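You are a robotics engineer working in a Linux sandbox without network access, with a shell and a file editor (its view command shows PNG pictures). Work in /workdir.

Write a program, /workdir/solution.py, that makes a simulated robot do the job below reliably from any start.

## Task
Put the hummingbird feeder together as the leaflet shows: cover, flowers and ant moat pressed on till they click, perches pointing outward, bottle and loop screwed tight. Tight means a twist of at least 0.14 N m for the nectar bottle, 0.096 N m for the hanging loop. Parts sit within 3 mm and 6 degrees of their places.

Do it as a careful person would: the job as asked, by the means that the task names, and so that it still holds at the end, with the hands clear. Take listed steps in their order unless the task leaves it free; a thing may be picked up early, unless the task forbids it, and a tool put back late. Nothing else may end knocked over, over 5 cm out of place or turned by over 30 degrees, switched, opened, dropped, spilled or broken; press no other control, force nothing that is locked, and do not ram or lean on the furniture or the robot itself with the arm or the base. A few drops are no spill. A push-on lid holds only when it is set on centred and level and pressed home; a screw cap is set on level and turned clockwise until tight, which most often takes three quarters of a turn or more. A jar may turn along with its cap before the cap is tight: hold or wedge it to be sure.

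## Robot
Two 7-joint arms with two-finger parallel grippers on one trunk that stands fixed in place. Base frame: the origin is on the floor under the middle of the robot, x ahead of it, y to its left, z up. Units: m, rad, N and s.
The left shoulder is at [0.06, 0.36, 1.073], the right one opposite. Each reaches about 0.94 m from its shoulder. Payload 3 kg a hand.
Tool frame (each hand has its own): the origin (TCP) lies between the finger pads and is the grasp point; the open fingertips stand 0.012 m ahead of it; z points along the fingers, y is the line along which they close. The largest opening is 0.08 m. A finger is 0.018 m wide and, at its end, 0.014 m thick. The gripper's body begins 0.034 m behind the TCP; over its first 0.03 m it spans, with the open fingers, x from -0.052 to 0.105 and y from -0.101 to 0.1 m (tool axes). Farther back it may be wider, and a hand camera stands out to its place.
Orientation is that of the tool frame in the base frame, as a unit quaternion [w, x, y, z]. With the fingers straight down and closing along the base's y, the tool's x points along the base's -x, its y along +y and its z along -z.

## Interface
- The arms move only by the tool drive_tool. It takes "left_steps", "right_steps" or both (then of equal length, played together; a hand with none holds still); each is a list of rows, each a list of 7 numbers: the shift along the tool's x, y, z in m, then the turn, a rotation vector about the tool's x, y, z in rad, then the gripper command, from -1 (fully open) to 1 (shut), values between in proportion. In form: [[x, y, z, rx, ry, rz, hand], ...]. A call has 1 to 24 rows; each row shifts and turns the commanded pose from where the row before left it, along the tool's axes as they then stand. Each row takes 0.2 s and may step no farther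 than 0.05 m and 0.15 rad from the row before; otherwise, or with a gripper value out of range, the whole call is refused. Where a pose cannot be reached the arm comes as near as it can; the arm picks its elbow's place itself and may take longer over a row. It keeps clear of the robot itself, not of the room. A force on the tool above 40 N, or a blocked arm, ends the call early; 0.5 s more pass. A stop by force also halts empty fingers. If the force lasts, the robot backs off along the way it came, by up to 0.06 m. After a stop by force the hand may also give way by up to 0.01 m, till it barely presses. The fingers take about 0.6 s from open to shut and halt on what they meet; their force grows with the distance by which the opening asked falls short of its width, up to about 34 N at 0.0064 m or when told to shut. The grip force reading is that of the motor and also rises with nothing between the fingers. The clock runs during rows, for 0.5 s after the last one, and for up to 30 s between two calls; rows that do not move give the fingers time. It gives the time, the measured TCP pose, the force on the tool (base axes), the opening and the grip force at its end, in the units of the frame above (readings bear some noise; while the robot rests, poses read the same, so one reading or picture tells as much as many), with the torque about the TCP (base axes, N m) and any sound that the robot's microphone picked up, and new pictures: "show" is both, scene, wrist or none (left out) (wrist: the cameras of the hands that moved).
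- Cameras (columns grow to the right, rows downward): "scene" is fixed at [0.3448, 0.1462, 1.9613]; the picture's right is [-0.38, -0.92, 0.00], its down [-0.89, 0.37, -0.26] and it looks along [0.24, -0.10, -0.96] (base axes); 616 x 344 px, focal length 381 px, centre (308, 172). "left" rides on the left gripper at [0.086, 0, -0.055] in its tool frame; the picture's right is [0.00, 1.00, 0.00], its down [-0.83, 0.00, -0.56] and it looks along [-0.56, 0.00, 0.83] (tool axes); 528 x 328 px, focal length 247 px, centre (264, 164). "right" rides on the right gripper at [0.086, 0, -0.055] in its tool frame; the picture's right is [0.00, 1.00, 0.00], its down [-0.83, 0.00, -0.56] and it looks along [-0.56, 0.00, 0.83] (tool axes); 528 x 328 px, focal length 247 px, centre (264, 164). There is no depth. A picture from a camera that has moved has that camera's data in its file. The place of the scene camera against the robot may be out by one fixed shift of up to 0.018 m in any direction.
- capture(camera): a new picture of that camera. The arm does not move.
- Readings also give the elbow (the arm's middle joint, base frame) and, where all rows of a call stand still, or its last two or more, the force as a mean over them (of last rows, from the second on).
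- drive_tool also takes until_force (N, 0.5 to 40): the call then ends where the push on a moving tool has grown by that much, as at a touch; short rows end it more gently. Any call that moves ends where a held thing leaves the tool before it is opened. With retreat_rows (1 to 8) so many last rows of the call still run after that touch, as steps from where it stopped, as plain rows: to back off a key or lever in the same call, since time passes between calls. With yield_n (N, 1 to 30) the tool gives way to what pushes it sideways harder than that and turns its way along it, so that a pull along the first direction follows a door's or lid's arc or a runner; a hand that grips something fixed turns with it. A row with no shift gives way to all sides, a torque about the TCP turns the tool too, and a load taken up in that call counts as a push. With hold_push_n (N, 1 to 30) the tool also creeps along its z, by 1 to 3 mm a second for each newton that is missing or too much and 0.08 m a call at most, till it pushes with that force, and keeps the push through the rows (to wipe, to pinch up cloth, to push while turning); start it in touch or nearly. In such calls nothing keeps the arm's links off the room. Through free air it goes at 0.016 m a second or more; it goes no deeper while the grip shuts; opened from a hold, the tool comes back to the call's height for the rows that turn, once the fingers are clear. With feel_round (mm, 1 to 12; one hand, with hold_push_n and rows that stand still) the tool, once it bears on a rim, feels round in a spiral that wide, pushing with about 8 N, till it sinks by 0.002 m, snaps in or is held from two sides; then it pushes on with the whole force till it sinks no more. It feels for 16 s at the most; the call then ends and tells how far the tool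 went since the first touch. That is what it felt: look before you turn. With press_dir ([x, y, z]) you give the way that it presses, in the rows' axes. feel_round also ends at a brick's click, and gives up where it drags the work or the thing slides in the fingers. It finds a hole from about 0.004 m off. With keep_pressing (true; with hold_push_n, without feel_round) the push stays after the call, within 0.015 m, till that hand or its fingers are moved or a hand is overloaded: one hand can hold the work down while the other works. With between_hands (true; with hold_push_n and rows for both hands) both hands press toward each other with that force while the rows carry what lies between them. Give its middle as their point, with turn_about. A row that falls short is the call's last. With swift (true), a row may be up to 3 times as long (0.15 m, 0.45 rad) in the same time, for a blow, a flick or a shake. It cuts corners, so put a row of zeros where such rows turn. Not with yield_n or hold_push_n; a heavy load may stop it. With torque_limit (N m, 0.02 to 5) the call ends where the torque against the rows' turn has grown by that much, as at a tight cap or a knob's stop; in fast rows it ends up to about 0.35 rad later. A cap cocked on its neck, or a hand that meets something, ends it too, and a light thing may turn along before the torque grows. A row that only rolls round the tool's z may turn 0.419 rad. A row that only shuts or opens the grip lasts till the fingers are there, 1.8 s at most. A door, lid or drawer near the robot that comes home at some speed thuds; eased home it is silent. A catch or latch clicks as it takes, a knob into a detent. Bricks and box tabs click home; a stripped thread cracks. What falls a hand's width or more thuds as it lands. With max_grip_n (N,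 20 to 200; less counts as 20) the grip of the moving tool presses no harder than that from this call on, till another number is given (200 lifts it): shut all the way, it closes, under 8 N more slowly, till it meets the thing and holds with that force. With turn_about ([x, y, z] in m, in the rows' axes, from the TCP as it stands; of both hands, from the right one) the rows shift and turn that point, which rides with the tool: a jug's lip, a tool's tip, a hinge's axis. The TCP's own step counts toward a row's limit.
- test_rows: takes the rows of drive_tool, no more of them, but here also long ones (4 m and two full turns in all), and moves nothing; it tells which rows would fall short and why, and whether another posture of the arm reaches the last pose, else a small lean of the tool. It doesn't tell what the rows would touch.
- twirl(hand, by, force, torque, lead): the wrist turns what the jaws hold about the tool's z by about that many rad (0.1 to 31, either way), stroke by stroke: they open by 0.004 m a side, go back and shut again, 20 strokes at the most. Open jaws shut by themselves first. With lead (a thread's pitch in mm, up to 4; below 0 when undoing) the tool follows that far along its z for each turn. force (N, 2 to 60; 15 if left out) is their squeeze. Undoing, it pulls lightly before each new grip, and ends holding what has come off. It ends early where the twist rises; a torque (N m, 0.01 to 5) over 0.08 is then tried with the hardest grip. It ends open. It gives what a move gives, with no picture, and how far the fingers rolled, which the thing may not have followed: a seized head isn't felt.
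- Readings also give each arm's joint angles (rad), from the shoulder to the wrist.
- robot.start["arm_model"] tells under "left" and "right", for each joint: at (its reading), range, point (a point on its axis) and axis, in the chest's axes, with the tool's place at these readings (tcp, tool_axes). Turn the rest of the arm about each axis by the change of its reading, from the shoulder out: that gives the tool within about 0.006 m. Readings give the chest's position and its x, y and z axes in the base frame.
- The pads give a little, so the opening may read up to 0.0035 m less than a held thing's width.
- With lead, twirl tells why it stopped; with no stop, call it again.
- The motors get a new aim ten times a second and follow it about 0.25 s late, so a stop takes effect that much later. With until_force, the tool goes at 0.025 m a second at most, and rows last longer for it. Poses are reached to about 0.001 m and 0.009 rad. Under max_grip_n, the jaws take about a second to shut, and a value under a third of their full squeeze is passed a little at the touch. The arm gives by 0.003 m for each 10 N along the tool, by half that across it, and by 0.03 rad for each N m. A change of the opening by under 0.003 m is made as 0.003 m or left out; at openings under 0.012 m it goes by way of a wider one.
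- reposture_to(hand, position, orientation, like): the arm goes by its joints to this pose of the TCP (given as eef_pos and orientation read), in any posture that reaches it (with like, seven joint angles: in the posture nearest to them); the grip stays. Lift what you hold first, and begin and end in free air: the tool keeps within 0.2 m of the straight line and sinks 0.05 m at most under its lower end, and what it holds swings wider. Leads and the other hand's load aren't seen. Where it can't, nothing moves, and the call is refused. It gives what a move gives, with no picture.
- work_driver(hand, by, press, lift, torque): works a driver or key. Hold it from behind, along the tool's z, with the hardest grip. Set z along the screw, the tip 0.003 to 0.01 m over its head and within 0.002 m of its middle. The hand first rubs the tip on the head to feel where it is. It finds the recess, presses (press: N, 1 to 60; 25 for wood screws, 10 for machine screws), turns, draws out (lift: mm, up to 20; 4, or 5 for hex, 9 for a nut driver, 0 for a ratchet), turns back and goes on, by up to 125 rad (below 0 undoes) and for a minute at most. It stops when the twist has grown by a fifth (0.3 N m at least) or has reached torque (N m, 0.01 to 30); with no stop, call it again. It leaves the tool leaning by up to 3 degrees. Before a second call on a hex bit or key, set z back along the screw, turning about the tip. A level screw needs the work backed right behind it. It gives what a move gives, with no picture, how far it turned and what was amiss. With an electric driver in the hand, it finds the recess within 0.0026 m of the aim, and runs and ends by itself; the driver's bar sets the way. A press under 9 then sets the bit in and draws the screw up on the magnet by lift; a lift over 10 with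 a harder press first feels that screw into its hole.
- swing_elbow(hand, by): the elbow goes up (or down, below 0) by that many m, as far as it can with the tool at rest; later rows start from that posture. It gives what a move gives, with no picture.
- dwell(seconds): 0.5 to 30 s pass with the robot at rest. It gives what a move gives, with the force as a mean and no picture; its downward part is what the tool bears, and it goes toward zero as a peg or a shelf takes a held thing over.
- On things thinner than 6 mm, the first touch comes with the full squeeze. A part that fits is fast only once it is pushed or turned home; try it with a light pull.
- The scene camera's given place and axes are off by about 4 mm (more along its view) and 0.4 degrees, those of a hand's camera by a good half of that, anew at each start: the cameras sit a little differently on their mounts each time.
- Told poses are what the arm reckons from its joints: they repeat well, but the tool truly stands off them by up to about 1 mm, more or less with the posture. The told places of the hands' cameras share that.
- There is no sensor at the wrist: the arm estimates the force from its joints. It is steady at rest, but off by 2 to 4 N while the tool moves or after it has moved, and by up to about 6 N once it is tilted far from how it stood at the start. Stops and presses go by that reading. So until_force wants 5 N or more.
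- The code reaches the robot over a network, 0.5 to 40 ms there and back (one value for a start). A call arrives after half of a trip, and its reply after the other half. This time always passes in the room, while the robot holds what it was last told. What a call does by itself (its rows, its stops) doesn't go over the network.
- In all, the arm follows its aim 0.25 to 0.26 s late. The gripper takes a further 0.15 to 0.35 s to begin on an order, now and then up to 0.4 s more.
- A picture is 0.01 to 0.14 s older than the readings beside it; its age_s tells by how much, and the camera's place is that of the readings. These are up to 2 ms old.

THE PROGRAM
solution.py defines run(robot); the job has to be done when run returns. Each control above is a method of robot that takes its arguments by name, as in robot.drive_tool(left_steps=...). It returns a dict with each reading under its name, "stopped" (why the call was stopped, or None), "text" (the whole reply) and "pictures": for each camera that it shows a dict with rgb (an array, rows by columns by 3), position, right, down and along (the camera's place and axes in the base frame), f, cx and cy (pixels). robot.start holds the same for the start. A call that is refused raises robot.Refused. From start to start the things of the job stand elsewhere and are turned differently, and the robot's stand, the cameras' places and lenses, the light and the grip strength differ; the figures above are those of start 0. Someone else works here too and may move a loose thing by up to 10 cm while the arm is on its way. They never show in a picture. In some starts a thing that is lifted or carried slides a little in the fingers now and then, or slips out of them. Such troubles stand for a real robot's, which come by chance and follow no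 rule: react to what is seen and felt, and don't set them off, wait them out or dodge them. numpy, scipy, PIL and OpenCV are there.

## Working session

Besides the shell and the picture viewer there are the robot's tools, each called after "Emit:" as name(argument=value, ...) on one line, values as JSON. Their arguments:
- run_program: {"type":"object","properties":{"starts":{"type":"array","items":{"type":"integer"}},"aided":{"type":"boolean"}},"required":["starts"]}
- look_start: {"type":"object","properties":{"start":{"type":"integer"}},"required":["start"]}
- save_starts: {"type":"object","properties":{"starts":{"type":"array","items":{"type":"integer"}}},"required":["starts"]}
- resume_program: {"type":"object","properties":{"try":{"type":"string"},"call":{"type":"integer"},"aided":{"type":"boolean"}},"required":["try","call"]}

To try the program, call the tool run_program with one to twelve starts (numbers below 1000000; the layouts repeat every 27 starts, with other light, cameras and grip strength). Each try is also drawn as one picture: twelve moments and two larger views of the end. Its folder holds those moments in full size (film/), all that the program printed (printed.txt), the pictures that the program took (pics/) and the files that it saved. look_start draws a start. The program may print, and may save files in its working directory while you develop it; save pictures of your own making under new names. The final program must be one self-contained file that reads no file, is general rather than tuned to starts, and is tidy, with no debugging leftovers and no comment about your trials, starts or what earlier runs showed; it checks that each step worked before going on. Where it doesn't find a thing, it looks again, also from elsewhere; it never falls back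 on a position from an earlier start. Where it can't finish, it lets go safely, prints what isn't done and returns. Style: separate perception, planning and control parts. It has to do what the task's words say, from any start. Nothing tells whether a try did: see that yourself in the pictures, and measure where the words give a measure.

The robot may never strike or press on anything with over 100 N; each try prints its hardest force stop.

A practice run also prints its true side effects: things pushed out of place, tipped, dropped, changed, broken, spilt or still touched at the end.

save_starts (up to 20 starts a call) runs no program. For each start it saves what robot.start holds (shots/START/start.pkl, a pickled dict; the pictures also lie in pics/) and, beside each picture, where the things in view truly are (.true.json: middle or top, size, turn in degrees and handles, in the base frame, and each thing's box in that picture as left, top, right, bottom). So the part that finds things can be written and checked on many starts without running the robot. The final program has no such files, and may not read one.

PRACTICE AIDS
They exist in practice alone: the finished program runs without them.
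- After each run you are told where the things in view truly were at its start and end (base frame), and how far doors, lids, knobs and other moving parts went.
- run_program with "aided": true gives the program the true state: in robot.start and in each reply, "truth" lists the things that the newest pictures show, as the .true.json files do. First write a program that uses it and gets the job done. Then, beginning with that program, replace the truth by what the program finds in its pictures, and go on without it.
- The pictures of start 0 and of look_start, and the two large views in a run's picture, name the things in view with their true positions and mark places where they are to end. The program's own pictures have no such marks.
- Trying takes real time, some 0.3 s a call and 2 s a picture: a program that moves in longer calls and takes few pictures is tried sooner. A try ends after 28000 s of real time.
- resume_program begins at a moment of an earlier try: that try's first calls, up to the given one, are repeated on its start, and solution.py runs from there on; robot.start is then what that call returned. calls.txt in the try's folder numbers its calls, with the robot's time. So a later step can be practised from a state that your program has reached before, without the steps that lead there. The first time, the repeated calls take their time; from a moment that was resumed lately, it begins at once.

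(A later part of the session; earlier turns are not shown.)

View /workdir/dev/a.png

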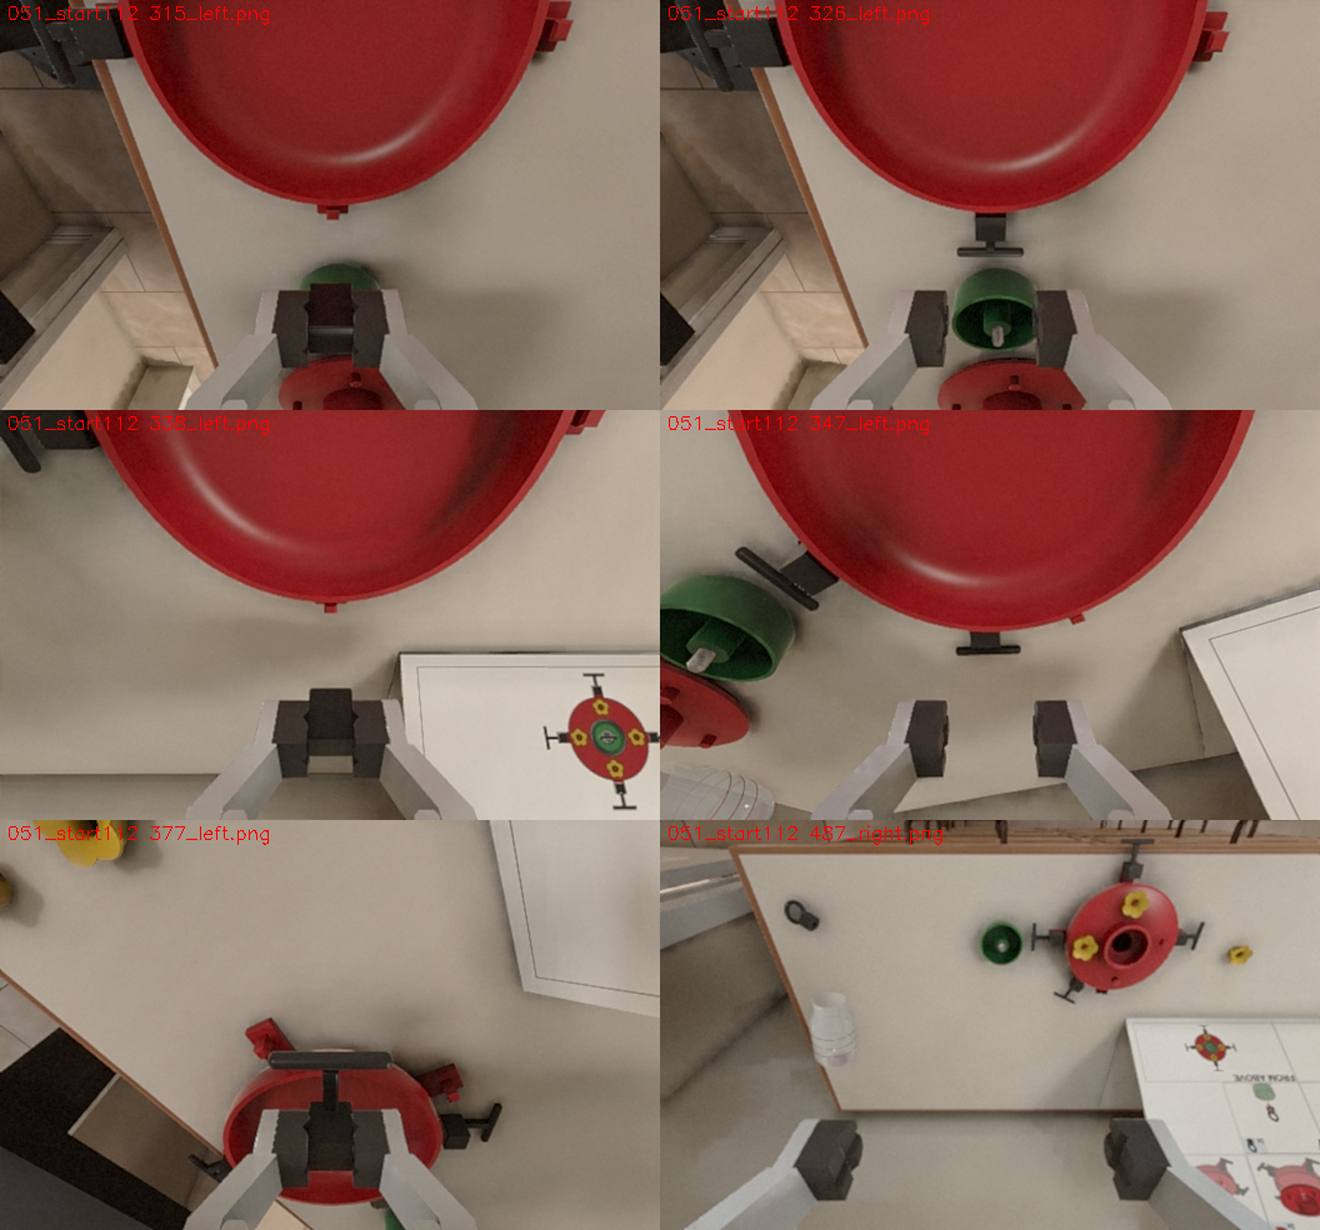

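```bash
cd /workdir/dev; grep -n "^class \|^def " src/20_perception.py; sed -n '/^class Plan/,/^def find_peg_turn/p' src/20_perception.py | head -190
```

```text
5:class Trouble(Exception):
9:class View:
73:def fill(size, polygons, grow=0):
84:def disc(radius):
88:def sample(image, pixels):
93:def contrast(colours, colour):
101:def hue_maps(image):
115:class Top:
161:def triangulate_marks(views):
183:def brightness(views, points, hiding=()):
193:def fall_profile(layers, axis):
200:def find_sheet_plane(views):
215:def find_top_height(views, middle, normal):
235:def find_leaflet(views, height, middle, normal):
250:def find_top(views):
287:class Plan:
412:def window(image, low, size):
418:def merge(sightings, wanted):
446:def outline(view, solids):
477:def clutter(view, others, colour):
488:def find_edges(view, colour, pixels, outward, reach):
501:def fit_outlines(views, parts, others, pivot, spread=ON_TOP, reaches=(8, 5, 3, 2, 2), mount_spread=(0,) * 6):
552:def match_closely(plan, part, others):
570:def find_peg_turn(views, cover, others, turns):
591:def measure_held(view, part, tool, others):
613:class Traces:
697:class Scene:
class Plan:
    """A view thrown onto the plane of the top, with a map for each colour. Unseen ground counts as 0."""

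    STEP, BORDER = 0.0015, 0.12

    def __init__(self, view, top, hiding=()):
        self.view, self.top = view, top
        xs, ys = (np.arange(-self.BORDER, size + self.BORDER, self.STEP) for size in top.size)
        points = moved(top.pose, np.stack(np.meshgrid(xs, ys, [0.0]), axis=-1)[:, :, 0])
        pixels = view.project(points)
        hidden = view.finger_mask | view.mask([top.leaflet, *hiding], grow=2)
        self.seen = view.shows(pixels) & (sample(hidden.astype(np.float32), pixels) == 0)
        self.on_top = self.seen & (top.inset(points) > 0.003)
        image = sample(view.balanced, pixels)
        self.maps = {colour: cv2.dilate(value, np.ones((3, 3))) for colour, value in hue_maps(image).items()}
        coloured = cv2.dilate(np.maximum.reduce(list(self.maps.values())), disc(1)) > 0
        light = np.where(self.on_top, image.max(axis=2), 0)
        ground = cv2.morphologyEx(light, cv2.MORPH_CLOSE, np.ones((31, 31), np.uint8))
        self.maps["black"] = np.clip((0.55 - light / (ground + 0.01)) / 0.1, -1, 1) * (self.on_top & ~coloured)
        self.maps["clear"] = self._clear_map(image, coloured)
        self.maps = {colour: (value * self.seen).astype(np.float32) for colour, value in self.maps.items()}

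    def _clear_map(self, image, coloured):
        """The bottle is bluer than the ground about it."""
        r, _, b = cv2.split(cv2.GaussianBlur(image, (0, 0), 1.5))
        blue = (b - r) / (b + r + 0.08)
        weight = (self.on_top & ~coloured & (b > 0.4)).astype(np.float32)
        ground = 0
        for _ in range(3):
            ground = cv2.blur(blue * weight, (161, 161)) / (cv2.blur(weight, (161, 161)) + 1e-4)
            weight *= blue - ground < 0.02
        return np.where(coloured, -0.3, np.clip((blue - ground - 0.02) / 0.02, -1, 1))

    def cells(self, points):
        """Where points appear in the plan."""
        eye = self.view.eye
        scale = (self.top.height - eye[2]) / np.minimum(points[:, 2:] - eye[2], -0.005)
        return (self.top.local(eye + (points - eye) * scale)[:, :2] + self.BORDER) / self.STEP

    def point(self, cell, height):
        ground = moved(self.top.pose, np.append(np.asarray(cell) * self.STEP - self.BORDER, 0))
        return ground + (self.view.eye - ground) * height / (self.view.eye[2] - self.top.height)

    def cover(self, parts, grow=0):
        return fill(self.seen.shape, [self.cells(solid.points) for part in parts for solid in part.solids()], grow)

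    def match(self, parts, slack):
        """How well parts agree with the maps at their best shift within the slack."""
        solids = [solid for part in parts for solid in part.solids() if solid.colour in self.maps]
        solids.sort(key=lambda solid: solid.points.mean(axis=0) @ (Z + 0.02 * (self.view.eye - parts[0].position)))
        cells = [self.cells(solid.points) for solid in solids]
        low = np.floor(np.vstack(cells).min(axis=0)).astype(int) - 4
        size = np.ceil(np.vstack(cells).max(axis=0)).astype(int) - low + 5
        if size.max() > 400:
            return Match(0, 1, 0, np.zeros(3))
        labels, colours = np.zeros(size[::-1], np.uint8), sorted({solid.colour for solid in solids})
        for solid, corners in zip(solids, cells):
            labels[fill(labels.shape, [corners - low])] = colours.index(solid.colour) + 1
        surround = cv2.dilate(labels, disc(4)) > cv2.dilate(labels, disc(1)) * 255.0
        slack = round(slack / self.STEP)
        score = seen = 0
        for label, colour in enumerate(colours, 1):
            stencil = (labels == label).astype(np.float32)
            image = window(self.maps[colour], low - slack, size + 2 * slack)
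            emphasis = 3 if colour != parts[0].kind.colour and len(parts) == 1 else 1
            score = score + emphasis * cv2.matchTemplate(image, stencil, cv2.TM_CCORR)
            score = score - cv2.matchTemplate(np.maximum(image, 0), surround.astype(np.float32), cv2.TM_CCORR)
            seen = seen + cv2.matchTemplate((image != 0).astype(np.float32), stencil, cv2.TM_CCORR)
        row, column = np.unravel_index(score.argmax(), score.shape)
        rise = np.mean([solid.points[:, 2].mean() for solid in solids]) - self.top.height
        shift = self.point((column, row), rise) - self.point((slack, slack), rise)
        return Match(float(score[row, column]), np.count_nonzero(labels), float(seen[row, column]), shift)

    def blot_out(self, parts):
        """Takes parts that are accounted for out of the maps."""
        covered = self.cover(parts, grow=2)
        for value in self.maps.values():
            value[covered] = np.minimum(value[covered], -0.3)

    def patches(self, colour):
        """The points of the top under the patches of a colour."""
        mask = (self.maps[colour] > 0).astype(np.uint8)
        if colour == "clear":
            mask = cv2.morphologyEx(cv2.morphologyEx(mask, cv2.MORPH_CLOSE, disc(3)), cv2.MORPH_OPEN, disc(6))
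        count, labels, _, centres = cv2.connectedComponentsWithStats(cv2.dilate(mask, disc(2)))
        areas = np.bincount(labels.ravel(), mask.ravel(), count) * self.STEP ** 2
        least, height = {"red": (20e-4, 0.014), "clear": (12e-4, 0.028), "green": (6e-4, 0.012),
                         "yellow": (1.5e-4, 0.009), "black": (1.2e-4, 0.007)}[colour]
        points = [self.point(centre, height) - height * Z for centre, area in zip(centres[1:], areas[1:]) if area > least]
        return [point for point in points if self.top.inset(point) > -0.01]

    def identify(self, parts, spot, slack, span):
        """The best sighting near a spot of some parts that belong together, turned within a span."""
        origin = parts[0].spot

        def attempt(angle):
            motion = frame(spot) @ turn(Z, angle) @ frame(-origin)
            match = self.match([Part(part.kind, motion @ part.pose) for part in parts], slack)
            return match.score, angle, match, shifted(motion @ parts[0].pose, match.shift)

        step = min(20 if len(parts) == 1 else 10, span / 8)
        best = max(map(attempt, np.arange(-span / 2, span / 2, step) if span else [0]), key=lambda item: item[0])
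        if span:
            best = max(best, *map(attempt, best[1] + step * np.array([-0.5, -0.25, 0.25, 0.5])), key=lambda item: item[0])
        score, _, match, pose = best
        weight = score / match.area / np.linalg.norm(pose[:3, 3] - self.view.eye) ** 0.5
        return Sighting(parts[0].kind, pose, score, score / max(match.seen, 0.5 * match.area), weight)

    def sightings(self):
        """The parts that the view shows."""
        found = []
        for colour in ("red", "green", "yellow", "black", "clear"):
            for spot in self.patches(colour):
                sighting = max((self.identify([Part(kind, kind.rest)], spot, 0.008 + 0.35 * kind.radius, kind.symmetry)
                                for kind in KINDS if kind.colour == colour), key=lambda item: item.score)
                part = Part(sighting.kind, sighting.pose)
                if sighting.quality > 0.2 and colour == "clear":
                    support = fit_outlines([self.view], [part], [], part.footing, reaches=(5, 3, 2)).support
                    sighting = sighting._replace(weight=sighting.weight * (2 * support) ** 2)
                if sighting.quality > 0.2:
                    found.append(sighting)
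                    self.blot_out([part])
        return found


def window(image, low, size):
    """A cut-out of an image, zero beyond its borders."""
    shift = np.array([[1, 0, -low[0]], [0, 1, -low[1]]], np.float32)
    return cv2.warpAffine(image, shift, tuple(int(n) for n in size), flags=cv2.INTER_NEAREST)


def merge(sightings, wanted):
    """Parts from the sightings of several views: of each kind up to the wanted number, the best supported first."""
    groups = []
    for sighting in sorted(sightings, key=lambda item: -item.weight):
        spot = Part(sighting.kind, sighting.pose).middle
        near = [group for centre, group in groups if group[0].kind.colour == sighting.kind.colour
                and apart(centre, spot) < max(0.02, 0.7 * sighting.kind.radius)]
        if near:
            near[0].append(sighting)
        else:
            groups.append((spot, [sighting]))
    votes = []
    for _, group in groups:
        kind = max(KINDS, key=lambda kind: sum(item.weight ** 3 for item in group if item.kind is kind))
        votes.append((sum(item.weight for item in group), next(item for item in group if item.kind is kind)))
    votes.sort(key=lambda vote: -vote[0])
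    return [Part(kind, item.pose) for kind, count in wanted.items()
            for item in [item for vote, item in votes if item.kind is kind and vote > 1][:count]]


# ---------------------------------------------------------------- measuring a pose from outlines

Fit = namedtuple("Fit", "motion mount support points")

ON_TOP = (0.01, 0.01, 0, 0, 0, 0.3)     # how far a pose may be off: along x, y, z and about them (rad)
EDGE_BIAS = 0.2                         # how far blur may move all edges in or out, in pixels


def outline(view, solids):
    """Samples of the sharp outlines that no other of the solids covers: points, pixels, normals, colours."""
    samples, normals, offsets, starts = [], [], [], [0]
    for index, solid in enumerate(solids):
        pixels = view.project(solid.points)
        order = cv2.convexHull(pixels.astype(np.float32), returnPoints=False)[:, 0]
        corners, points = pixels[order], solid.points[order]
        sides = np.roll(corners, -1, axis=0) - corners
        lengths = np.maximum(np.linalg.norm(sides, axis=1), 1e-9)
        outward = sides[:, ::-1] * (1, -1) / lengths[:, None]
        normals.append(outward)
        offsets.append((corners * outward).sum(axis=1))
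        starts.append(starts[-1] + len(corners))
        if solid.sharp:
            ends = np.cumsum(lengths)
            along = np.arange(0.7, ends[-1], max(1.5, ends[-1] / 300))
            k = np.searchsorted(ends, along)
            share = (1 - (ends[k] - along) / lengths[k])[:, None]
            samples.append((points[k] + (np.roll(points, -1, axis=0) - points)[k] * share, outward[k],
                            np.full(len(k), index)))
    points, outward, owner = (np.concatenate(column) for column in zip(*samples))
    pixels = view.project(points)
    free = view.shows(pixels, 3)
    for gap in (0.2, 2.0):
        outside = np.maximum.reduceat((pixels + gap * outward) @ np.vstack(normals).T - np.concatenate(offsets),
                                      starts[:-1], axis=1) > 0
        outside[np.arange(len(owner)), owner] = True
        free &= outside.all(axis=1)
    return points[free], pixels[free], outward[free]
```

```bash
cd /workdir/dev; sed -n '/^class Scene/,/def measure_feeder/p' src/20_perception.py
```

```text
class Scene:
    """What is known of the top and of the parts on it."""

    def __init__(self, top):
        self.top = top
        self.loose = []
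        self.feeder = []    # the parts that are in place, the base first
        self.site = None    # where the feeder is to stand

    def others(self, *parts):
        return [part for part in self.loose + self.feeder if part not in parts]

    def fitted(self, *kinds):
        return [part for part in self.feeder if part.kind in kinds]

    def lying(self, kind):
        return [part for part in self.loose if part.kind is kind]

    def free_seats(self, kind):
        if kind is BASE:    # its tabs square to the edges of the top
            return [frame(self.site, self.top.pose[:3, :3]) @ turn(Z, angle) for angle in range(0, 360, 90)]
        poses = [onto.pose @ seat for onto in self.fitted(JOINTS[kind].onto) for seat in seats(kind)]
        return [pose for pose in poses if all(apart(pose[:3, 3], part.position) > 0.02 for part in self.fitted(kind))]

    def skew(self, perch):
        """By how much a perch is turned on its peg from pointing straight out."""
        return wrapped(azimuth(perch.pose[:3, 0]) - azimuth(self.feeder[0].pose[:3, 0]), 90)

    def worst_skew(self):
        return max(abs(self.skew(perch)) for perch in self.fitted(PERCH))

    def count_in(self, part):
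        self.loose.remove(part)
        self.feeder.append(part)

    def count_out(self, part):
        self.feeder.remove(part)
        self.loose.append(part)
        part.doubtful = True

    def without(self, parts):
        scene = Scene(self.top)
        scene.site, scene.feeder, scene.loose = self.site, list(self.feeder), [part for part in self.loose if part not in parts]
        return scene

    def foreseen(self, kind):
        """The scene as it will be when a kind of part is due."""
        scene = self.without([part for part in self.loose if KINDS.index(part.kind) < KINDS.index(kind)])
        for earlier in KINDS[:KINDS.index(kind)]:
            while len(scene.fitted(earlier)) < earlier.count:
                scene.feeder.append(Part(earlier, scene.free_seats(earlier)[0]))
        return scene

    def move_feeder(self, motion):
        for part in self.feeder:
            part.pose = motion @ part.pose
        self.site = self.feeder[0].position

    def take_stock(self, views):
        """Finds the feeder and all loose parts in views from above."""
        for view in views:
            view.balance_on(self.top)
        plans = [Plan(view, self.top) for view in views]
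        if self.feeder:
            sighting = max((plan.identify(self.feeder, spot, 0.03, 90) for plan in plans
                            for spot in [self.site, *plan.patches("red")]), key=lambda item: item.weight)
            self.move_feeder(sighting.pose @ inverse(self.feeder[0].pose))
            for plan in plans:
                plan.blot_out(self.feeder)
        latest = self.feeder[1:][-1:]   # it may have come off again
        wanted = {kind: kind.count - len(set(self.fitted(kind)) - set(latest)) for kind in KINDS}
        known, self.loose = self.loose, merge([sighting for plan in plans for sighting in plan.sightings()], wanted)
        if latest and len(self.lying(latest[0].kind)) == wanted[latest[0].kind]:
            self.feeder.pop()
        for part in self.loose if self.site is not None else ():
            part.doubtful = not any(other.kind is part.kind and not other.doubtful and not other.askew
                                    and apart(other.middle, part.middle) < 0.012 for other in known)

    def missing(self):
        return [kind for kind in KINDS for _ in range(kind.count - len(self.lying(kind) + self.fitted(kind)))]

    def find_strays(self, views):
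        """Looks for the missing parts on the top and on the other parts, lying any way up."""
        for kind in self.missing():
            grid = self.top.grid(0.005)
            grounds = np.vstack([grid[self.top.leaflet_gap(grid) > 0], *(part.cloud for part in self.others())])
            middle, found = moved(kind.rest, kind.middle), []
            for place in Traces(views, kind, self.others(), self.top).locate(grounds + middle[2] * Z, 6):
                guess = Part(kind, shifted(kind.rest, place - middle))
                nearest = sorted((view for view in views if view.sees(place, self.top)),
                                 key=lambda view: np.linalg.norm(view.eye - place))[:4]
                if len(nearest) > 1:
                    found.append(Traces(nearest, kind, self.others(), self.top).pose_near(guess))
            pose, support = max(found, key=lambda item: item[1], default=(None, 0))
            if support < 0.3:
                raise Trouble(f"a {kind.name} is not in sight")
            self.loose.append(Part(kind, pose, doubtful=True))

    def inspect(self, views, part):
        """Finds out from several sides how a part lies that may have fallen."""
        kind, others = part.kind, self.others(part)
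        pose, support = Traces(views, kind, others, self.top).pose_near(part) if len(views) > 1 else (None, 0)
        part.pose, part.doubtful = pose if support > 0.3 else part.pose, False
        seated = kind in JOINTS and not JOINTS[kind].clicks and any(
            within(seat, part.pose, 0.0035 + JOINTS[kind].depth / 2, 11) for seat in self.free_seats(kind))
        part.askew = support > 0.3 and not seated and bool(
            kind.lean(part.pose[2, :3]) > 11 or part.cloud[:, 2].min() > self.top.height + 0.006
            or any(other.kind.hollow and apart(other.middle, part.middle) < 0.06 for other in others))
        if seated:
            part.pose = frame(part.position) @ turn(Z, azimuth(part.pose[:3, 0]))
            self.count_in(part)
        elif not part.askew:
            part.pose = kind.laid(part.pose, self.top.height)

    def measure(self, view, part):
        """Measures the pose of a lying part from close by, and corrects the places of its neighbours."""
        others = self.others(part)
        if part.askew:
            fit = fit_outlines([view], [part], Traces([], part.kind, others, self.top).others, frame(part.middle),
                               (0.003, 0.003, 0.0005, 0.03, 0.03, 0.08), (5, 3, 2, 2))
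            pose, evidence = fit.motion @ part.pose, fit.support + 0.3 if fit.points > 30 else 1
        else:
            plan = Plan(view, self.top, [solid.points for fitted in self.feeder for solid in fitted.solids()])
            for other in self.loose:
                if other is not part and not other.askew and apart(other.middle, part.middle) < 0.2:
                    match = plan.match([other], 0.012)
                    if match.seen > 0.8 * match.area and match.score > 0.4 * match.area and np.linalg.norm(match.shift) > 0.002:
                        other.pose = shifted(other.pose, match.shift)
            pose, evidence = match_closely(plan, part, others)
        if evidence < (0.42 if part.kind is BOTTLE else 0.55):
            raise Trouble(f"the {part.kind.name} is not where it was")
        part.pose = pose
        if part.kind is COVER and not part.askew:
            part.pose = turned(part.pose, find_peg_turn([view], part, others, np.arange(-45.0, 45.0))[0])

    def measure_feeder(self, view, guide, held=()):
```

```bash
cd /workdir/dev; cat smoke.py; cat ld.py; cat t107.py | head -50; cat build.py
```

```text
from st import *
import prog,sys
class Fake:
    class Refused(Exception): pass
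    def __init__(s,st): s.start=st; s.r=dict(st); s.n=0; s.grip=0.006
    def drive_tool(s,**k):
        s.n+=1; r=s.r=dict(s.r); r['text']=''; r['stopped']=None
        for h in ('left','right'):
            if h+'_steps' in k:
                w,*x=r[h+'_orientation']; T=frame(r[h+'_eef_pos'],Rotation.from_quat([*x,w]).as_matrix())
                assert len(k[h+'_steps'])<=24
                for row in k[h+'_steps']: T=T@frame(row[:3],rotation(row[3:6])); r[h+'_width']=max((1-row[6])*0.04,s.grip)
                q=Rotation.from_matrix(T[:3,:3]).as_quat(); r[h+'_orientation']=[q[3],*q[:3]]; r[h+'_eef_pos']=T[:3,3].copy(); r[h+'_wrist_force']=[0,0,16]
        return r
    def swing_elbow(s,**k): return s.r
    def reposture_to(s,**k): return s.r
run,n=sys.argv[1],int(sys.argv[2]); s,pl=state(run,n)
st=pickle.load(open(f'/workdir/shots/{int(run.split("start")[1])%27}/start.pkl','rb')); robot=Fake(st); job=Job(robot); job.scene,job.planner=s,Planner(s,[a.reach for a in job.arms.values()])
for a in job.arms.values(): a.calibrated=True
job.tight=s.fitted(BOTTLE); Arm.look=lambda a,t=None:None; true={}
def mf(s,v,g,held=()):
    if job.screwed>1050 and job.active.opening==0:
        b=s.feeder[0]; s.move_feeder(turned(b.pose,-13)@inverse(b.pose)); print('turned',azimuth(b.pose[:3,0])); return -13
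    return 0
def cf(s,v,p):
    if p.kind is PERCH:
        true.setdefault(p,[7,-7,1,-6][len(true)%4]); p.pose=turned(p.pose,true[p]-s.skew(p)); print('confirm',p.position.round(2),true[p])
N=Job.nudge
def nudge(job,p,way,angle):
    r=N(job,p,way,angle); print(' nudge',r,way,angle,job.active.side,job.active.opening); true[p]+=(angle+way*4)*r; return r
Job.nudge=nudge; Scene.measure_feeder=mf; Scene.confirm=cf; Scene.measure=lambda *a:None; prog.measure_held=lambda v,p,t,o:p.pose
Job.recover=lambda j,t:(_ for _ in ()).throw(t)
if s.lying(LOOP):
    G=Arm.grip
    def grip(a,w): robot.grip=w; return G(a,w)
    Arm.grip=grip
job.assemble(); print('done',robot.n)
import sys,glob,pickle,time; sys.path.insert(0,'/workdir/dev')
from prog import *
from sheet import sheet
K={k.name+'#'*i:k for k in KINDS for i in range(6)}
def mk(o):
    p=Part(K[o[0]],o[1])
    if len(o)>2: p.doubtful,p.askew=o[2:4]
    return p
def load(f):
    objs,truth=pickle.load(open(f,'rb')); out=[]; scene=None
    for o in objs:
        if isinstance(o,tuple) and o[0]=='scene':
            scene=Scene(Top(*o[1])); scene.loose=[mk(x) for x in o[2]]; scene.feeder=[mk(x) for x in o[3]]; scene.site=o[4]; o=scene
        elif isinstance(o,tuple) and o[0]=='view':
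            v=View(cv2.imdecode(o[7],1),o[2],o[3]+0.5,o[4],o[5]); v.white=o[6]; o=v
        elif isinstance(o,tuple) and o[0]=='part':
            o=next(p for p in scene.loose+scene.feeder if p.kind is K[o[1]] and np.allclose(p.pose,o[2]))
        out.append(o)
    return out,truth
def overlay(v,parts,scale=2):
    im=cv2.resize(v.rgb,None,fx=scale,fy=scale,interpolation=cv2.INTER_CUBIC); im=(255*(im/255.)**0.75).astype(np.uint8)
    for p in parts:
        solids=p.solids()
        for col in {s.colour for s in solids if s.sharp}:
            try: _,px,_=outline(v,[s for s in solids if s.colour==col])
            except Exception: continue
            for q in (px*scale+(scale-1)/2).round().astype(int)[::2]:
                if 0<=q[0]<im.shape[1] and 0<=q[1]<im.shape[0]: im[q[1],q[0]]=(0,255,255)
    return im
if __name__=='__main__':
    run=sys.argv[1]; ims=[]; scale=2 if len(sys.argv)<5 else 1
    for n in sys.argv[2:]:
        for f in sorted(glob.glob(f'/workdir/runs/{run}/d{int(n):04d}_*.pkl'))[-1:]:
            o,t=load(f); ims+=[overlay(v,o[0].feeder+o[0].loose,scale) for v in o if isinstance(v,View)]
    sheet(ims,1 if scale==2 and len(ims)<3 else 2,'/workdir/dev/a.png',1 if len(ims)<7 else 0.5 if scale==2 else 1)
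from ld import *
import json, prog
G=[g for g in grasps(LOOP) if g.fits][0]
CAM=frame((0.086,0,-0.055),Rotation.from_matrix(np.c_[[0,1,0],[-0.8266,0,-0.5629],[-0.5629,0,0.8266]]).as_matrix())
def view(n,side='right',run='045_start107',w=0.0189,mount=np.eye(4)):
    d=json.load(open(f'../runs/{run}/pics/{n:03d}_{side}.json')); rgb=cv2.imread(f'../runs/{run}/pics/{n:03d}_{side}.png')[...,::-1].copy()
    axes=Rotation.from_matrix(np.c_[d['right'],d['down'],d['along']]).as_matrix(); cam=frame(d['position'],axes)
    tool=cam@inverse(CAM)
    v=View(rgb,d['f'],(d['cx'],d['cy']),cam@mount,[moved(tool,s) for s in finger_shapes(w)]); v.white=np.array([235.,230,215]); return v,tool
if __name__=='__main__':
    moat=Part(MOAT,frame((0.662,0.091,1.0245)))
    v,tool=view(547,w=0.035); 
    v,tool=view(559); print(tool.round(4))
    loop=Part(LOOP,tool@inverse(G.pose))
    _f=prog.fit_outlines
    def f(*a,**k):
        r=_f(*a,**k); p=a[1][0]; print('  fit %.2f/%d'%(r.support,r.points),'start',((inverse(tool)@p.pose)[:3,3]*1e3).round(1),'end',((inverse(tool)@r.motion@p.pose)[:3,3]*1e3).round(1)); return r
    prog.fit_outlines=f
    im0=overlay(v,[loop,moat],3)
    loop.pose=measure_held(v,loop,tool,[moat]); print('held',(inverse(tool)@loop.pose).round(4))
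    r=_f([v],[moat],[loop],moat.pose,(0.003,0.003,0.0003,0,0,0)); print('moat',r.support,r.points,(r.motion@moat.pose)[:3,3]-moat.position)
    moat.pose=r.motion@moat.pose
    im1=overlay(v,[loop,moat],3)
    cv2.imwrite('a.png',np.hstack([im0[500:,500:1100],im1[500:,500:1100]])[...,::-1])
import glob,sys,base64
src=''.join(open(f).read() for f in sorted(glob.glob('/workdir/dev/src/*.py')))
open('/workdir/dev/prog.py','w').write(src.rstrip()+'\n')
if len(sys.argv)>1:
    tail=open(sys.argv[1]).read() if sys.argv[1]!='final' else ''
    if len(sys.argv)>2: tail=tail.replace('RESUME = None','RESUME = %r'%base64.b64encode(open(sys.argv[2],'rb').read()))
    open('/workdir/solution.py','w').write(src.rstrip()+'\n'+tail)
```

```bash
cd /workdir/dev; cat tail.py | head -80; for d in ../runs/*; do n=$(ls $d | grep -c measure_feeder); [ $n -gt 0 ] && echo -n "$(basename $d):$n "; done; echo; cat tabtest.py
```

```text
# ---- development logging
import pickle, time, base64, traceback
LOG = dict(calls=0, job=None, truth=[], n=0, t0=time.time())
RESUME = None
def P(*a):
    line = ' '.join(map(str, ('[%d]' % LOG['calls'], *a)))
    with open('log.txt', 'a') as f: f.write(line + '\n')
    if a[0].startswith(('DONE', 'GAVE', 'not clear')): print(line)
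class Spy:
    def __init__(s, robot): s.r = robot; s.start = robot.start; s.Refused = robot.Refused
    def __getattr__(s, name):
        def call(**k):
            r = getattr(s.r, name)(**k); LOG['calls'] += 1
            if name == 'capture':
                LOG['truth'] = r.get('truth', []); LOG['n'] += 1
            else:
                if name != 'drive_tool': P('   call', name, k.get('hand'), np.round(r[k['hand'] + '_joint angles'], 1))
                extra = [l[:170] for l in r['text'].split('\n') if not l.startswith(('clock', 'left_', 'right_', 'chest', 'left joints', 'right joints')) and 'changed by as much' not in l and not l.startswith('stops so far')]
                if extra and name == 'drive_tool': P('   text', extra)
                for h in ('left', 'right'):
                    if h + '_steps' in k and LOG['job']:
                        arm = LOG['job'].arms[h]; w, *xyz = r[h + '_orientation']; R = Rotation.from_quat([*xyz, w]).as_matrix()
                        e = arm.reach.posture(np.array(r[h + '_eef_pos']), R[:, 2]).elbow - r[h + '_elbow']
                        if np.linalg.norm(e) > 0.12: P('   elbow off', h, e.round(2))
            return r
        return call
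def truth_error(part):
    T = [t for t in LOG['truth'] if part.kind.name in t['name']]
    if not T: return ''
    c = moved(part.pose, (part.kind.points.min(0) + part.kind.points.max(0)) / 2)
    t = min(T, key=lambda t: np.linalg.norm(c - t['centre']))
    ref = part.pose[:3, 0] if part.pose[2, 2] > 0.8 else part.footing[:3, 0]
    yaw = t['yaw'] + {FLOWER: -90, BOTTLE: 180, LOOP: -90 if part.pose[2, 2] < 0.8 else 0}.get(part.kind, 0)
    return 'err %s yaw %.1f tilt %.0f/%d' % (((c - t['centre']) * 1e3).round(1), wrapped(azimuth(ref) - yaw, 90 if part.kind is COVER else part.kind.symmetry or 1), angle_between(part.pose[:3, 2], Z), t['tilt'])
_fit = fit_outlines
def fit_outlines(views, parts, others, pivot, *a, **k):
    f = _fit(views, parts, others, pivot, *a, **k); LOG.setdefault('fits', []).append('%.2f/%d' % (f.support, f.points)); return f
def fits(): return ' '.join(LOG.pop('fits', [])[-3:])
def dump(tag, *objects):
    out = []
    for o in objects:
        if isinstance(o, View): o = ('view', LOG['n'], o.focal, o.centre, o.camera, o.fingers, o.white, cv2.imencode('.png', o.rgb)[1])
        elif isinstance(o, Part): o = ('part', kn(o.kind), o.pose)
        elif isinstance(o, Scene): o = ('scene', (o.top.pose, *o.top.size, o.top.leaflet), [(kn(p.kind), p.pose, p.doubtful, p.askew) for p in o.loose], [(p.kind.name, p.pose) for p in o.feeder], o.site)
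        out.append(o)
    pickle.dump((out, LOG['truth']), open('d%04d_%s.pkl' % (LOG['calls'], tag), 'wb'))
def wrap(cls, name, before=None, after=None):
    f = getattr(cls, name); static = isinstance(cls.__dict__[name], staticmethod)
    def g(*a, **k):
        if before: before(*a, **k)
        try: r = f(*a, **k)
        except Trouble as e: P('  !', name, e, fits()); raise
        if after: after(r, *a, **k)
        return r
    setattr(cls, name, staticmethod(g) if static else g)
def kn(k): return k.name
def state(job):
    s = job.scene
    return dict(top=(s.top.pose, *s.top.size, s.top.leaflet), loose=[(kn(p.kind), p.pose, p.doubtful, p.askew) for p in s.loose], feeder=[(p.kind.name, p.pose) for p in s.feeder], site=s.site,
                arms={h: (a.opening, a.calibrated, a.mount, a.offset) for h, a in job.arms.items()}, active=job.active and job.active.side,
                screwed=job.screwed, tight=[p.kind.name for p in job.tight], calls=LOG['calls'])
wrap(Job, 'advance', lambda job: job.scene and pickle.dump(state(job), open('s%04d.pkl' % LOG['calls'], 'wb')))
wrap(Job, 'carry_out', lambda job, m: P('MOVE', m.reach.side, kn(m.part.kind), 'seat' if m.seated else 'lay', 'cost %.1f' % m.cost, m.part.middle[:2].round(3), '->', m.goal[:2, 3].round(3), 'pitch %.0f' % angle_between((m.part.pose @ m.grasp.pose)[:3, 2], -Z), 't%.0f' % (time.time() - LOG['t0'])))
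wrap(Job, 'calibrate', None, lambda r, job, arm: P(' calib', arm.side, arm.calibrated, (arm.mount[:3, 3] * 1e3).round(1), (rotation_vector(arm.mount[:3, :3]) * 1e3).round(1), 'top %.4f' % (job.scene.top.height - arm.offset[2]), fits()))
wrap(Scene, 'take_stock', lambda s, views: dump('stock', s, *views), lambda r, s, views: P(' stock', 'top %.3f' % s.top.height, ' '.join('%s%s' % (p.kind.name[:3], p.middle[:2].round(2)) for p in s.loose), fits()[:0]))
wrap(Scene, 'measure', lambda s, v, p: dump('measure', s, v, p), lambda r, s, v, p: P(' measure', kn(p.kind), truth_error(p), fits()))
wrap(Scene, 'measure_feeder', lambda s, v, g, held=(): dump('feeder', s, v, g, *held), lambda r, s, v, g, held=(): P(' feeder', g.kind.name, 'turn %.1f' % r, g.position.round(4), truth_error(g), fits()))
wrap(Scene, 'confirm', None, lambda r, s, v, p: P(' confirm', truth_error(p), 'rel %.1f' % wrapped(azimuth(p.pose[:3, 0]) - azimuth(s.feeder[0].pose[:3, 0]), 90), fits()))
wrap(Scene, 'inspect', lambda s, views, p: dump('inspect', s, p, *views), lambda r, s, views, p: P(' inspect', p.kind.name, len(views), 'askew', p.askew, 'fitted', p in s.feeder, p.middle.round(3), 'lean %.0f' % p.kind.lean(p.pose[2, :3]), truth_error(p), fits()))
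wrap(Scene, 'find_strays', None, lambda r, s, views: P(' strays', ' '.join('%s%s' % (p.kind.name[:3], p.middle.round(3)) for p in s.loose if p.doubtful)))
wrap(Job, 'trim', lambda job, p: P('TRIM', p.position.round(3), 'skew %.1f' % job.scene.skew(p)), lambda r, job, p: P(' trimmed', 'skew %.1f' % job.scene.skew(p)))
wrap(Job, 'nudge', None, lambda r, job, p, way, a: P('  nudge', r, '%.1f' % a, job.active and job.active.side, job.active and job.active.opening))
wrap(Job, 'recover', lambda job, t: P('SETBACK', t, *([] if isinstance(t, Trouble) else traceback.format_exception(t))))
_undone = Job.undone
Job.undone = lambda job: [] if LOG.get('stop') and len(job.scene.feeder) >= LOG['stop'] else _undone(job)
wrap(Arm, 'slide', lambda arm, s, pressing: P('  slide from', arm.pose[:3, 3].round(4), pressing), lambda r, arm, s, pressing: P('  slid to', arm.pose[:3, 3].round(4), arm.reading[arm.side + '_wrist_force']))
def _held0(job, view):
    arm, part, grasp, _ = job.load; LOG['g'] = grasp.pose; part.pose = arm.pose @ inverse(grasp.pose); dump('held', job.scene, view, part, arm.pose)

from ld import *
import re,os,sys
E=[]
for d in (['../runs/047_start107']+sorted(glob.glob('../runs/04[34]_start*'))):
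    L=open(d+'/log.txt').read().split('\n'); calls=[]
    for a,l in zip(L,L[1:]):
        m=re.match(r'\[(\d+)\]  feeder base turn (\S+)',l)
        if m and 'screw' in a and float(m.group(2))<-6: calls.append(int(m.group(1)))
    for n in (calls[::3] if '107' in d else calls[:1]+calls[-1:]):
        f=f'{d}/d{n:04d}_feeder.pkl'
        if not os.path.exists(f): continue
        (s,v,g,*_),T=load(f); tb=[t for t in T if 'base' in t['name']]
        if not tb: continue
        s.measure_feeder(v,g); base=s.feeder[0]; e0=wrapped(azimuth(base.pose[:3,0])-tb[0]['yaw'],90)
        s.measure_tabs(v); e1=wrapped(azimuth(base.pose[:3,0])-tb[0]['yaw'],90); E.append((e0,e1))
        if '107' in d or abs(e1)>1.3: print(d,n,'%.1f %.1f'%(e0,e1))
E=np.array(E); print(len(E),(abs(E[:,0]-E[:,1])>1e-6).sum(),E.mean(0),E.std(0))
```

```bash
cd /workdir/dev; sed -n '/^def clutter/,/^class Traces/p' src/20_perception.py; sed -n '/^class View/,/^def fill/p' src/20_perception.py
```

```text
def clutter(view, others, colour):
    """For each pixel the height up to which an outline of this colour cannot be trusted there."""
    heights = np.zeros(view.rgb.shape[:2], np.float32)
    solids = [(np.inf if solid.colour == colour else solid.points[:, 2].max(), solid.points)
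              for part in others for solid in part.solids()]
    for height, points in sorted(solids, key=lambda item: item[0]):
        if len(corners := np.round(view.silhouette(points)).astype(np.int32)):
            cv2.fillConvexPoly(heights, cv2.convexHull(corners), min(float(height), 9.0))
    return np.where(view.finger_mask, 9.0, cv2.dilate(heights, disc(2)))


def find_edges(view, colour, pixels, outward, reach):
    """Along each normal, the offset and the strength of the nearest strong step down in contrast."""
    along = np.arange(-reach - 1, reach + 1.01, 0.5)
    lines = pixels[:, None] + outward[:, None] * along[:, None]
    sideways = outward[:, None, ::-1] * (0.7, -0.7)
    profiles = sum(contrast(sample(view.balanced, lines + k * sideways), colour) for k in (-1, 0, 1)) / 3
    fall, places = profiles[:, :-3] - profiles[:, 3:], (along[:-3] + along[3:]) / 2
    k = (fall * np.exp(-0.5 * (places / (1.2 * reach)) ** 2)).argmax(axis=1).clip(1, len(places) - 2)
    before, peak, after = (fall[np.arange(len(k)), k + step] for step in (-1, 0, 1))
    fine = np.clip(0.5 * (before - after) / np.minimum(before - 2 * peak + after, -1e-6), -1, 1)
    return places[k] + 0.5 * fine, np.where(peak >= 0.8 * np.maximum(before, after), peak, 0)


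def fit_outlines(views, parts, others, pivot, spread=ON_TOP, reaches=(8, 5, 3, 2, 2), mount_spread=(0,) * 6):
    """The rigid motion that lays the parts' outlines on the edges in the views.

    The spreads tell how far the parts (in the pivot's frame) and the camera's mount may be off.
    Support is the share of the outlines that lies on an edge afterwards.
    """
    solids = [solid for part in parts for solid in part.solids()]
    colours = sorted({solid.colour for solid in solids if solid.sharp})
    limits = {(view, colour): clutter(view, list(others) + [part for part in parts if part.kind.colour != colour
                                                            and len(parts) > 1], colour)
              for view in views for colour in colours}
    spreads, state = np.array([*spread, *mount_spread, EDGE_BIAS], float), np.zeros(13)
    cameras = [view.camera for view in views]
    support = count = 0
    for reach in (*reaches, None):
        motion = pivot @ frame(state[:3], rotation(state[3:6])) @ inverse(pivot)
        mount = frame(state[6:9], rotation(state[9:12]))
        rows, offsets, strengths = [np.zeros((0, 13))], [np.zeros(0)], [np.zeros(0)]
        for view, camera in zip(views, cameras):
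            view.camera = camera @ mount
            for colour in colours:
                points, pixels, outward = outline(view, [solid._replace(points=moved(motion, solid.points))
                                                         for solid in solids if solid.colour == colour])
                column, row = pixels.round().astype(int).T
                keep = limits[view, colour][row, column] < points[:, 2] + 0.001
                points, pixels, outward = points[keep], pixels[keep], outward[keep]
                if not len(points):
                    continue
                offset, strength = find_edges(view, colour, pixels, outward, reach or 2)
                local = view.local(points)
                slope = np.c_[outward, -(outward * local[:, :2]).sum(axis=1) / local[:, 2]] * view.focal / local[:, 2:]
                pull = slope @ view.camera[:3, :3].T
                lever = points - moved(motion, pivot[:3, 3])
                rows.append(np.c_[pull @ pivot[:3, :3], np.cross(lever, pull) @ pivot[:3, :3],
                                  -slope, -np.cross(local, slope), np.ones(len(points))])
                offsets.append(offset - state[12])
                strengths.append(strength / max(0.3 * np.percentile(strength, 75), 0.025))
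            view.camera = camera
        rows, offsets, found = np.vstack(rows) * spreads, np.concatenate(offsets), np.concatenate(strengths) > 1
        count, support = len(found), np.sum(found & (np.abs(offsets) < 0.9)) / max(len(found), 1)
        if reach is None or found.sum() < 8:
            break
        rows, offsets, step = rows[found], offsets[found], np.zeros(13)
        prior = state / np.maximum(spreads, 1e-12)
        for scale in (reach / 2, reach / 4, reach / 5):
            weights = 0.5 / (1 + ((offsets - rows @ step) / scale) ** 2)
            step = np.linalg.solve(rows.T * weights @ rows + np.eye(13), rows.T * weights @ offsets - prior)
        state += step * spreads
    return Fit(motion, mount, support, count)


def match_closely(plan, part, others):
    """The pose of a part that lies about where it did, with the evidence for it."""
    kind = part.kind
    sighting = plan.identify([part], part.spot, 0.018, kind.symmetry)
    first, matches = Part(kind, sighting.pose), []
    rolls = kind is LOOP        # it may lie rolled onto either side of its ring
    levels = (first.pose, turned(first.pose, 180, first.spot), part.pose)
    for level, spin in itertools.product(levels, (0, 25, -25)) if rolls else [(first.pose, 0)]:
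        guess = Part(kind, level @ turn(Z, spin))
        pivot = frame(guess.middle, Part(kind, level).footing[:3, :3])
        fit = fit_outlines([plan.view], [guess], others, pivot, (0.01, 0.01, 0, 0.4 * rolls, 0.03 * rolls, 0.3))
        pose = fit.motion @ guess.pose
        if rolls:
            pose = shifted(turned(level, azimuth(pose[:3, 2]) - azimuth(level[:3, 2])), (pose - level)[:3, 3] * (X + Y))
        matches.append((pose, fit.support + 0.4 * max(sighting.quality, 0)))
    return max(matches, key=lambda match: match[1] + 0.06 * match[0][:3, 2] @ part.pose[:3, 2])     # in doubt, as it lay


def find_peg_turn(views, cover, others, turns):
    """Of some turns of the cover, the one that lays its pegs' outlines on the sharpest steps of shading."""
    pegs = np.array(around(PEG, 4))
    scores = np.zeros(len(turns))
    for view in views:
        shade = np.log(view.balanced[..., 0] + 0.05)
        hidden = clutter(view, others, None) > cover.position[2] + 0.012
        hidden |= view.mask([moved(cover.pose, SOCKET)], grow=2)
        for k, angle in enumerate(turns):
            solids = [Solid(moved(turned(cover.pose, angle), peg), "red") for peg in pegs]
            _, pixels, outward = outline(view, solids)
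            column, row = pixels.round().astype(int).T
            lines = (pixels[:, None] + outward[:, None] * np.array([[-0.9], [0.9]]))[~hidden[row, column]]
            if len(lines):
                steps = np.convolve(np.diff(sample(shade, lines))[:, 0], np.ones(3) / 3, "same")
                scores[k] += np.minimum(np.abs(steps), 0.2).sum() / math.sqrt(len(lines) + 20)
    near = np.abs(turns - turns[scores.argmax()]) < 2.1
    weights = np.maximum(scores - 0.85 * scores.max(), 0) * near
    return float(weights @ turns / max(weights.sum(), 1e-9)), scores.max() / max(np.median(scores), 1e-9)


def measure_held(view, part, tool, others):
    """The pose of a part between the fingers: about as it was gripped, or else as it has slid since."""
    kind, pivot = part.kind, frame(tool[:3, 3]) @ turn(Z, azimuth(tool[:3, 1]) - 90)
    fit = fit_outlines([view], [part], others, pivot, (0.0005, 0.0004, 0.0005, 0.004, 0.01, 0.04), (5, 3, 2, 2))
    doubtful = fit.support < 0.5 and fit.points > 70
    guesses = [raised(part.pose, -slide) for slide in (0.003, 0.007, 0.011) if doubtful]
    if kind is LOOP:        # it may have lain rolled, and it is turned up on its way
        guesses = [shifted(part.pose, tool[:3, :3] @ slide) @ turn(Z, spin) for spin in (0, 20, -20)
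                   for slide in box((0, 0.004, -0.004), (0,), (0, 0.004))]
    pose = fit.motion @ part.pose
    for guess in guesses:
        other = fit_outlines([view], [Part(kind, guess)], others, pivot,
                             (0.001, 0.0005, 0.002, 0.004, 0.06, 0.2 if kind is LOOP else 0.04))
        if other.support > max(fit.support + 0.1, 0.55):
            fit, pose = other, other.motion @ guess
    if doubtful and fit.support < (0.5 if kind is LOOP else 0.25):
        raise Trouble(f"the {kind.name} has shifted between the fingers")
    return pose if fit.support > 0.4 else part.pose


# ---------------------------------------------------------------- parts that have fallen

class Traces:
class View:
    """A picture of a hand camera, with the pose of the camera and of the fingers in it."""

    def __init__(self, rgb, focal, centre, camera, fingers):
        self.rgb, self.focal, self.camera, self.fingers = rgb, focal, camera, fingers
        self.centre = np.array(centre) - 0.5
        self.white = np.median(rgb[::4, ::4].reshape(-1, 3), axis=0)

    @property
    def eye(self):
        return self.camera[:3, 3]

    def local(self, points):
        return (points - self.eye) @ self.camera[:3, :3]

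    def project(self, points):
        local = self.local(points)
        return local[..., :2] / np.maximum(local[..., 2:], 0.005) * self.focal + self.centre

    def rays(self, pixels):
        return np.c_[(pixels - self.centre) / self.focal, np.ones(len(pixels))] @ self.camera[:3, :3].T

    def at_height(self, pixels, height):
        rays = self.rays(pixels)
        return self.eye + rays * ((height - self.eye[2]) / np.minimum(rays[:, 2:], -1e-3))

    def shows(self, pixels, border=2):
        return ((pixels >= border) & (pixels < np.array(self.rgb.shape[1::-1]) - 1 - border)).all(axis=-1)

    def silhouette(self, shape):
        """Pixels that span what lies in front of the camera of a convex shape."""
        depth = self.local(shape)[:, 2:] - 0.02
        front = depth[:, 0] > 0
        a, b, depth_a, depth_b = shape[front, None], shape[~front], depth[front, None], depth[~front]
        cuts = a + (b - a) * depth_a / (depth_a - depth_b)
        return self.project(np.vstack([shape[front], cuts.reshape(-1, 3)]))

    def mask(self, shapes, grow=0):
        return fill(self.rgb.shape[:2], [self.silhouette(shape) for shape in shapes], grow)

    @cached_property
    def finger_mask(self):
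        return self.mask(self.fingers, grow=2)

    def sees(self, point, top):
        column, row = pixel = self.project(point).round().astype(int)
        return self.shows(pixel, 10) and not (self.finger_mask | self.mask([top.leaflet]))[row, column]

    def balance_on(self, top):
        """Takes the colour of the top as white."""
        pixels = self.project(top.free_points)
        pixels = pixels[self.shows(pixels)].round().astype(int)
        pixels = pixels[~self.finger_mask[pixels[:, 1], pixels[:, 0]]]
        colours = self.rgb[pixels[:, 1], pixels[:, 0]].astype(float)
        colours = colours[colours.min(axis=1, initial=255) > 0.55 * colours.max(axis=1, initial=0)]
        if len(colours) > 30:
            self.white = np.median(colours, axis=0)
            self.__dict__.pop("balanced", None)

    @cached_property
    def balanced(self):
        return cv2.GaussianBlur(self.rgb.astype(np.float32), (0, 0), 0.6) / np.maximum(self.white, 1).astype(np.float32)


def fill(size, polygons, grow=0):
```

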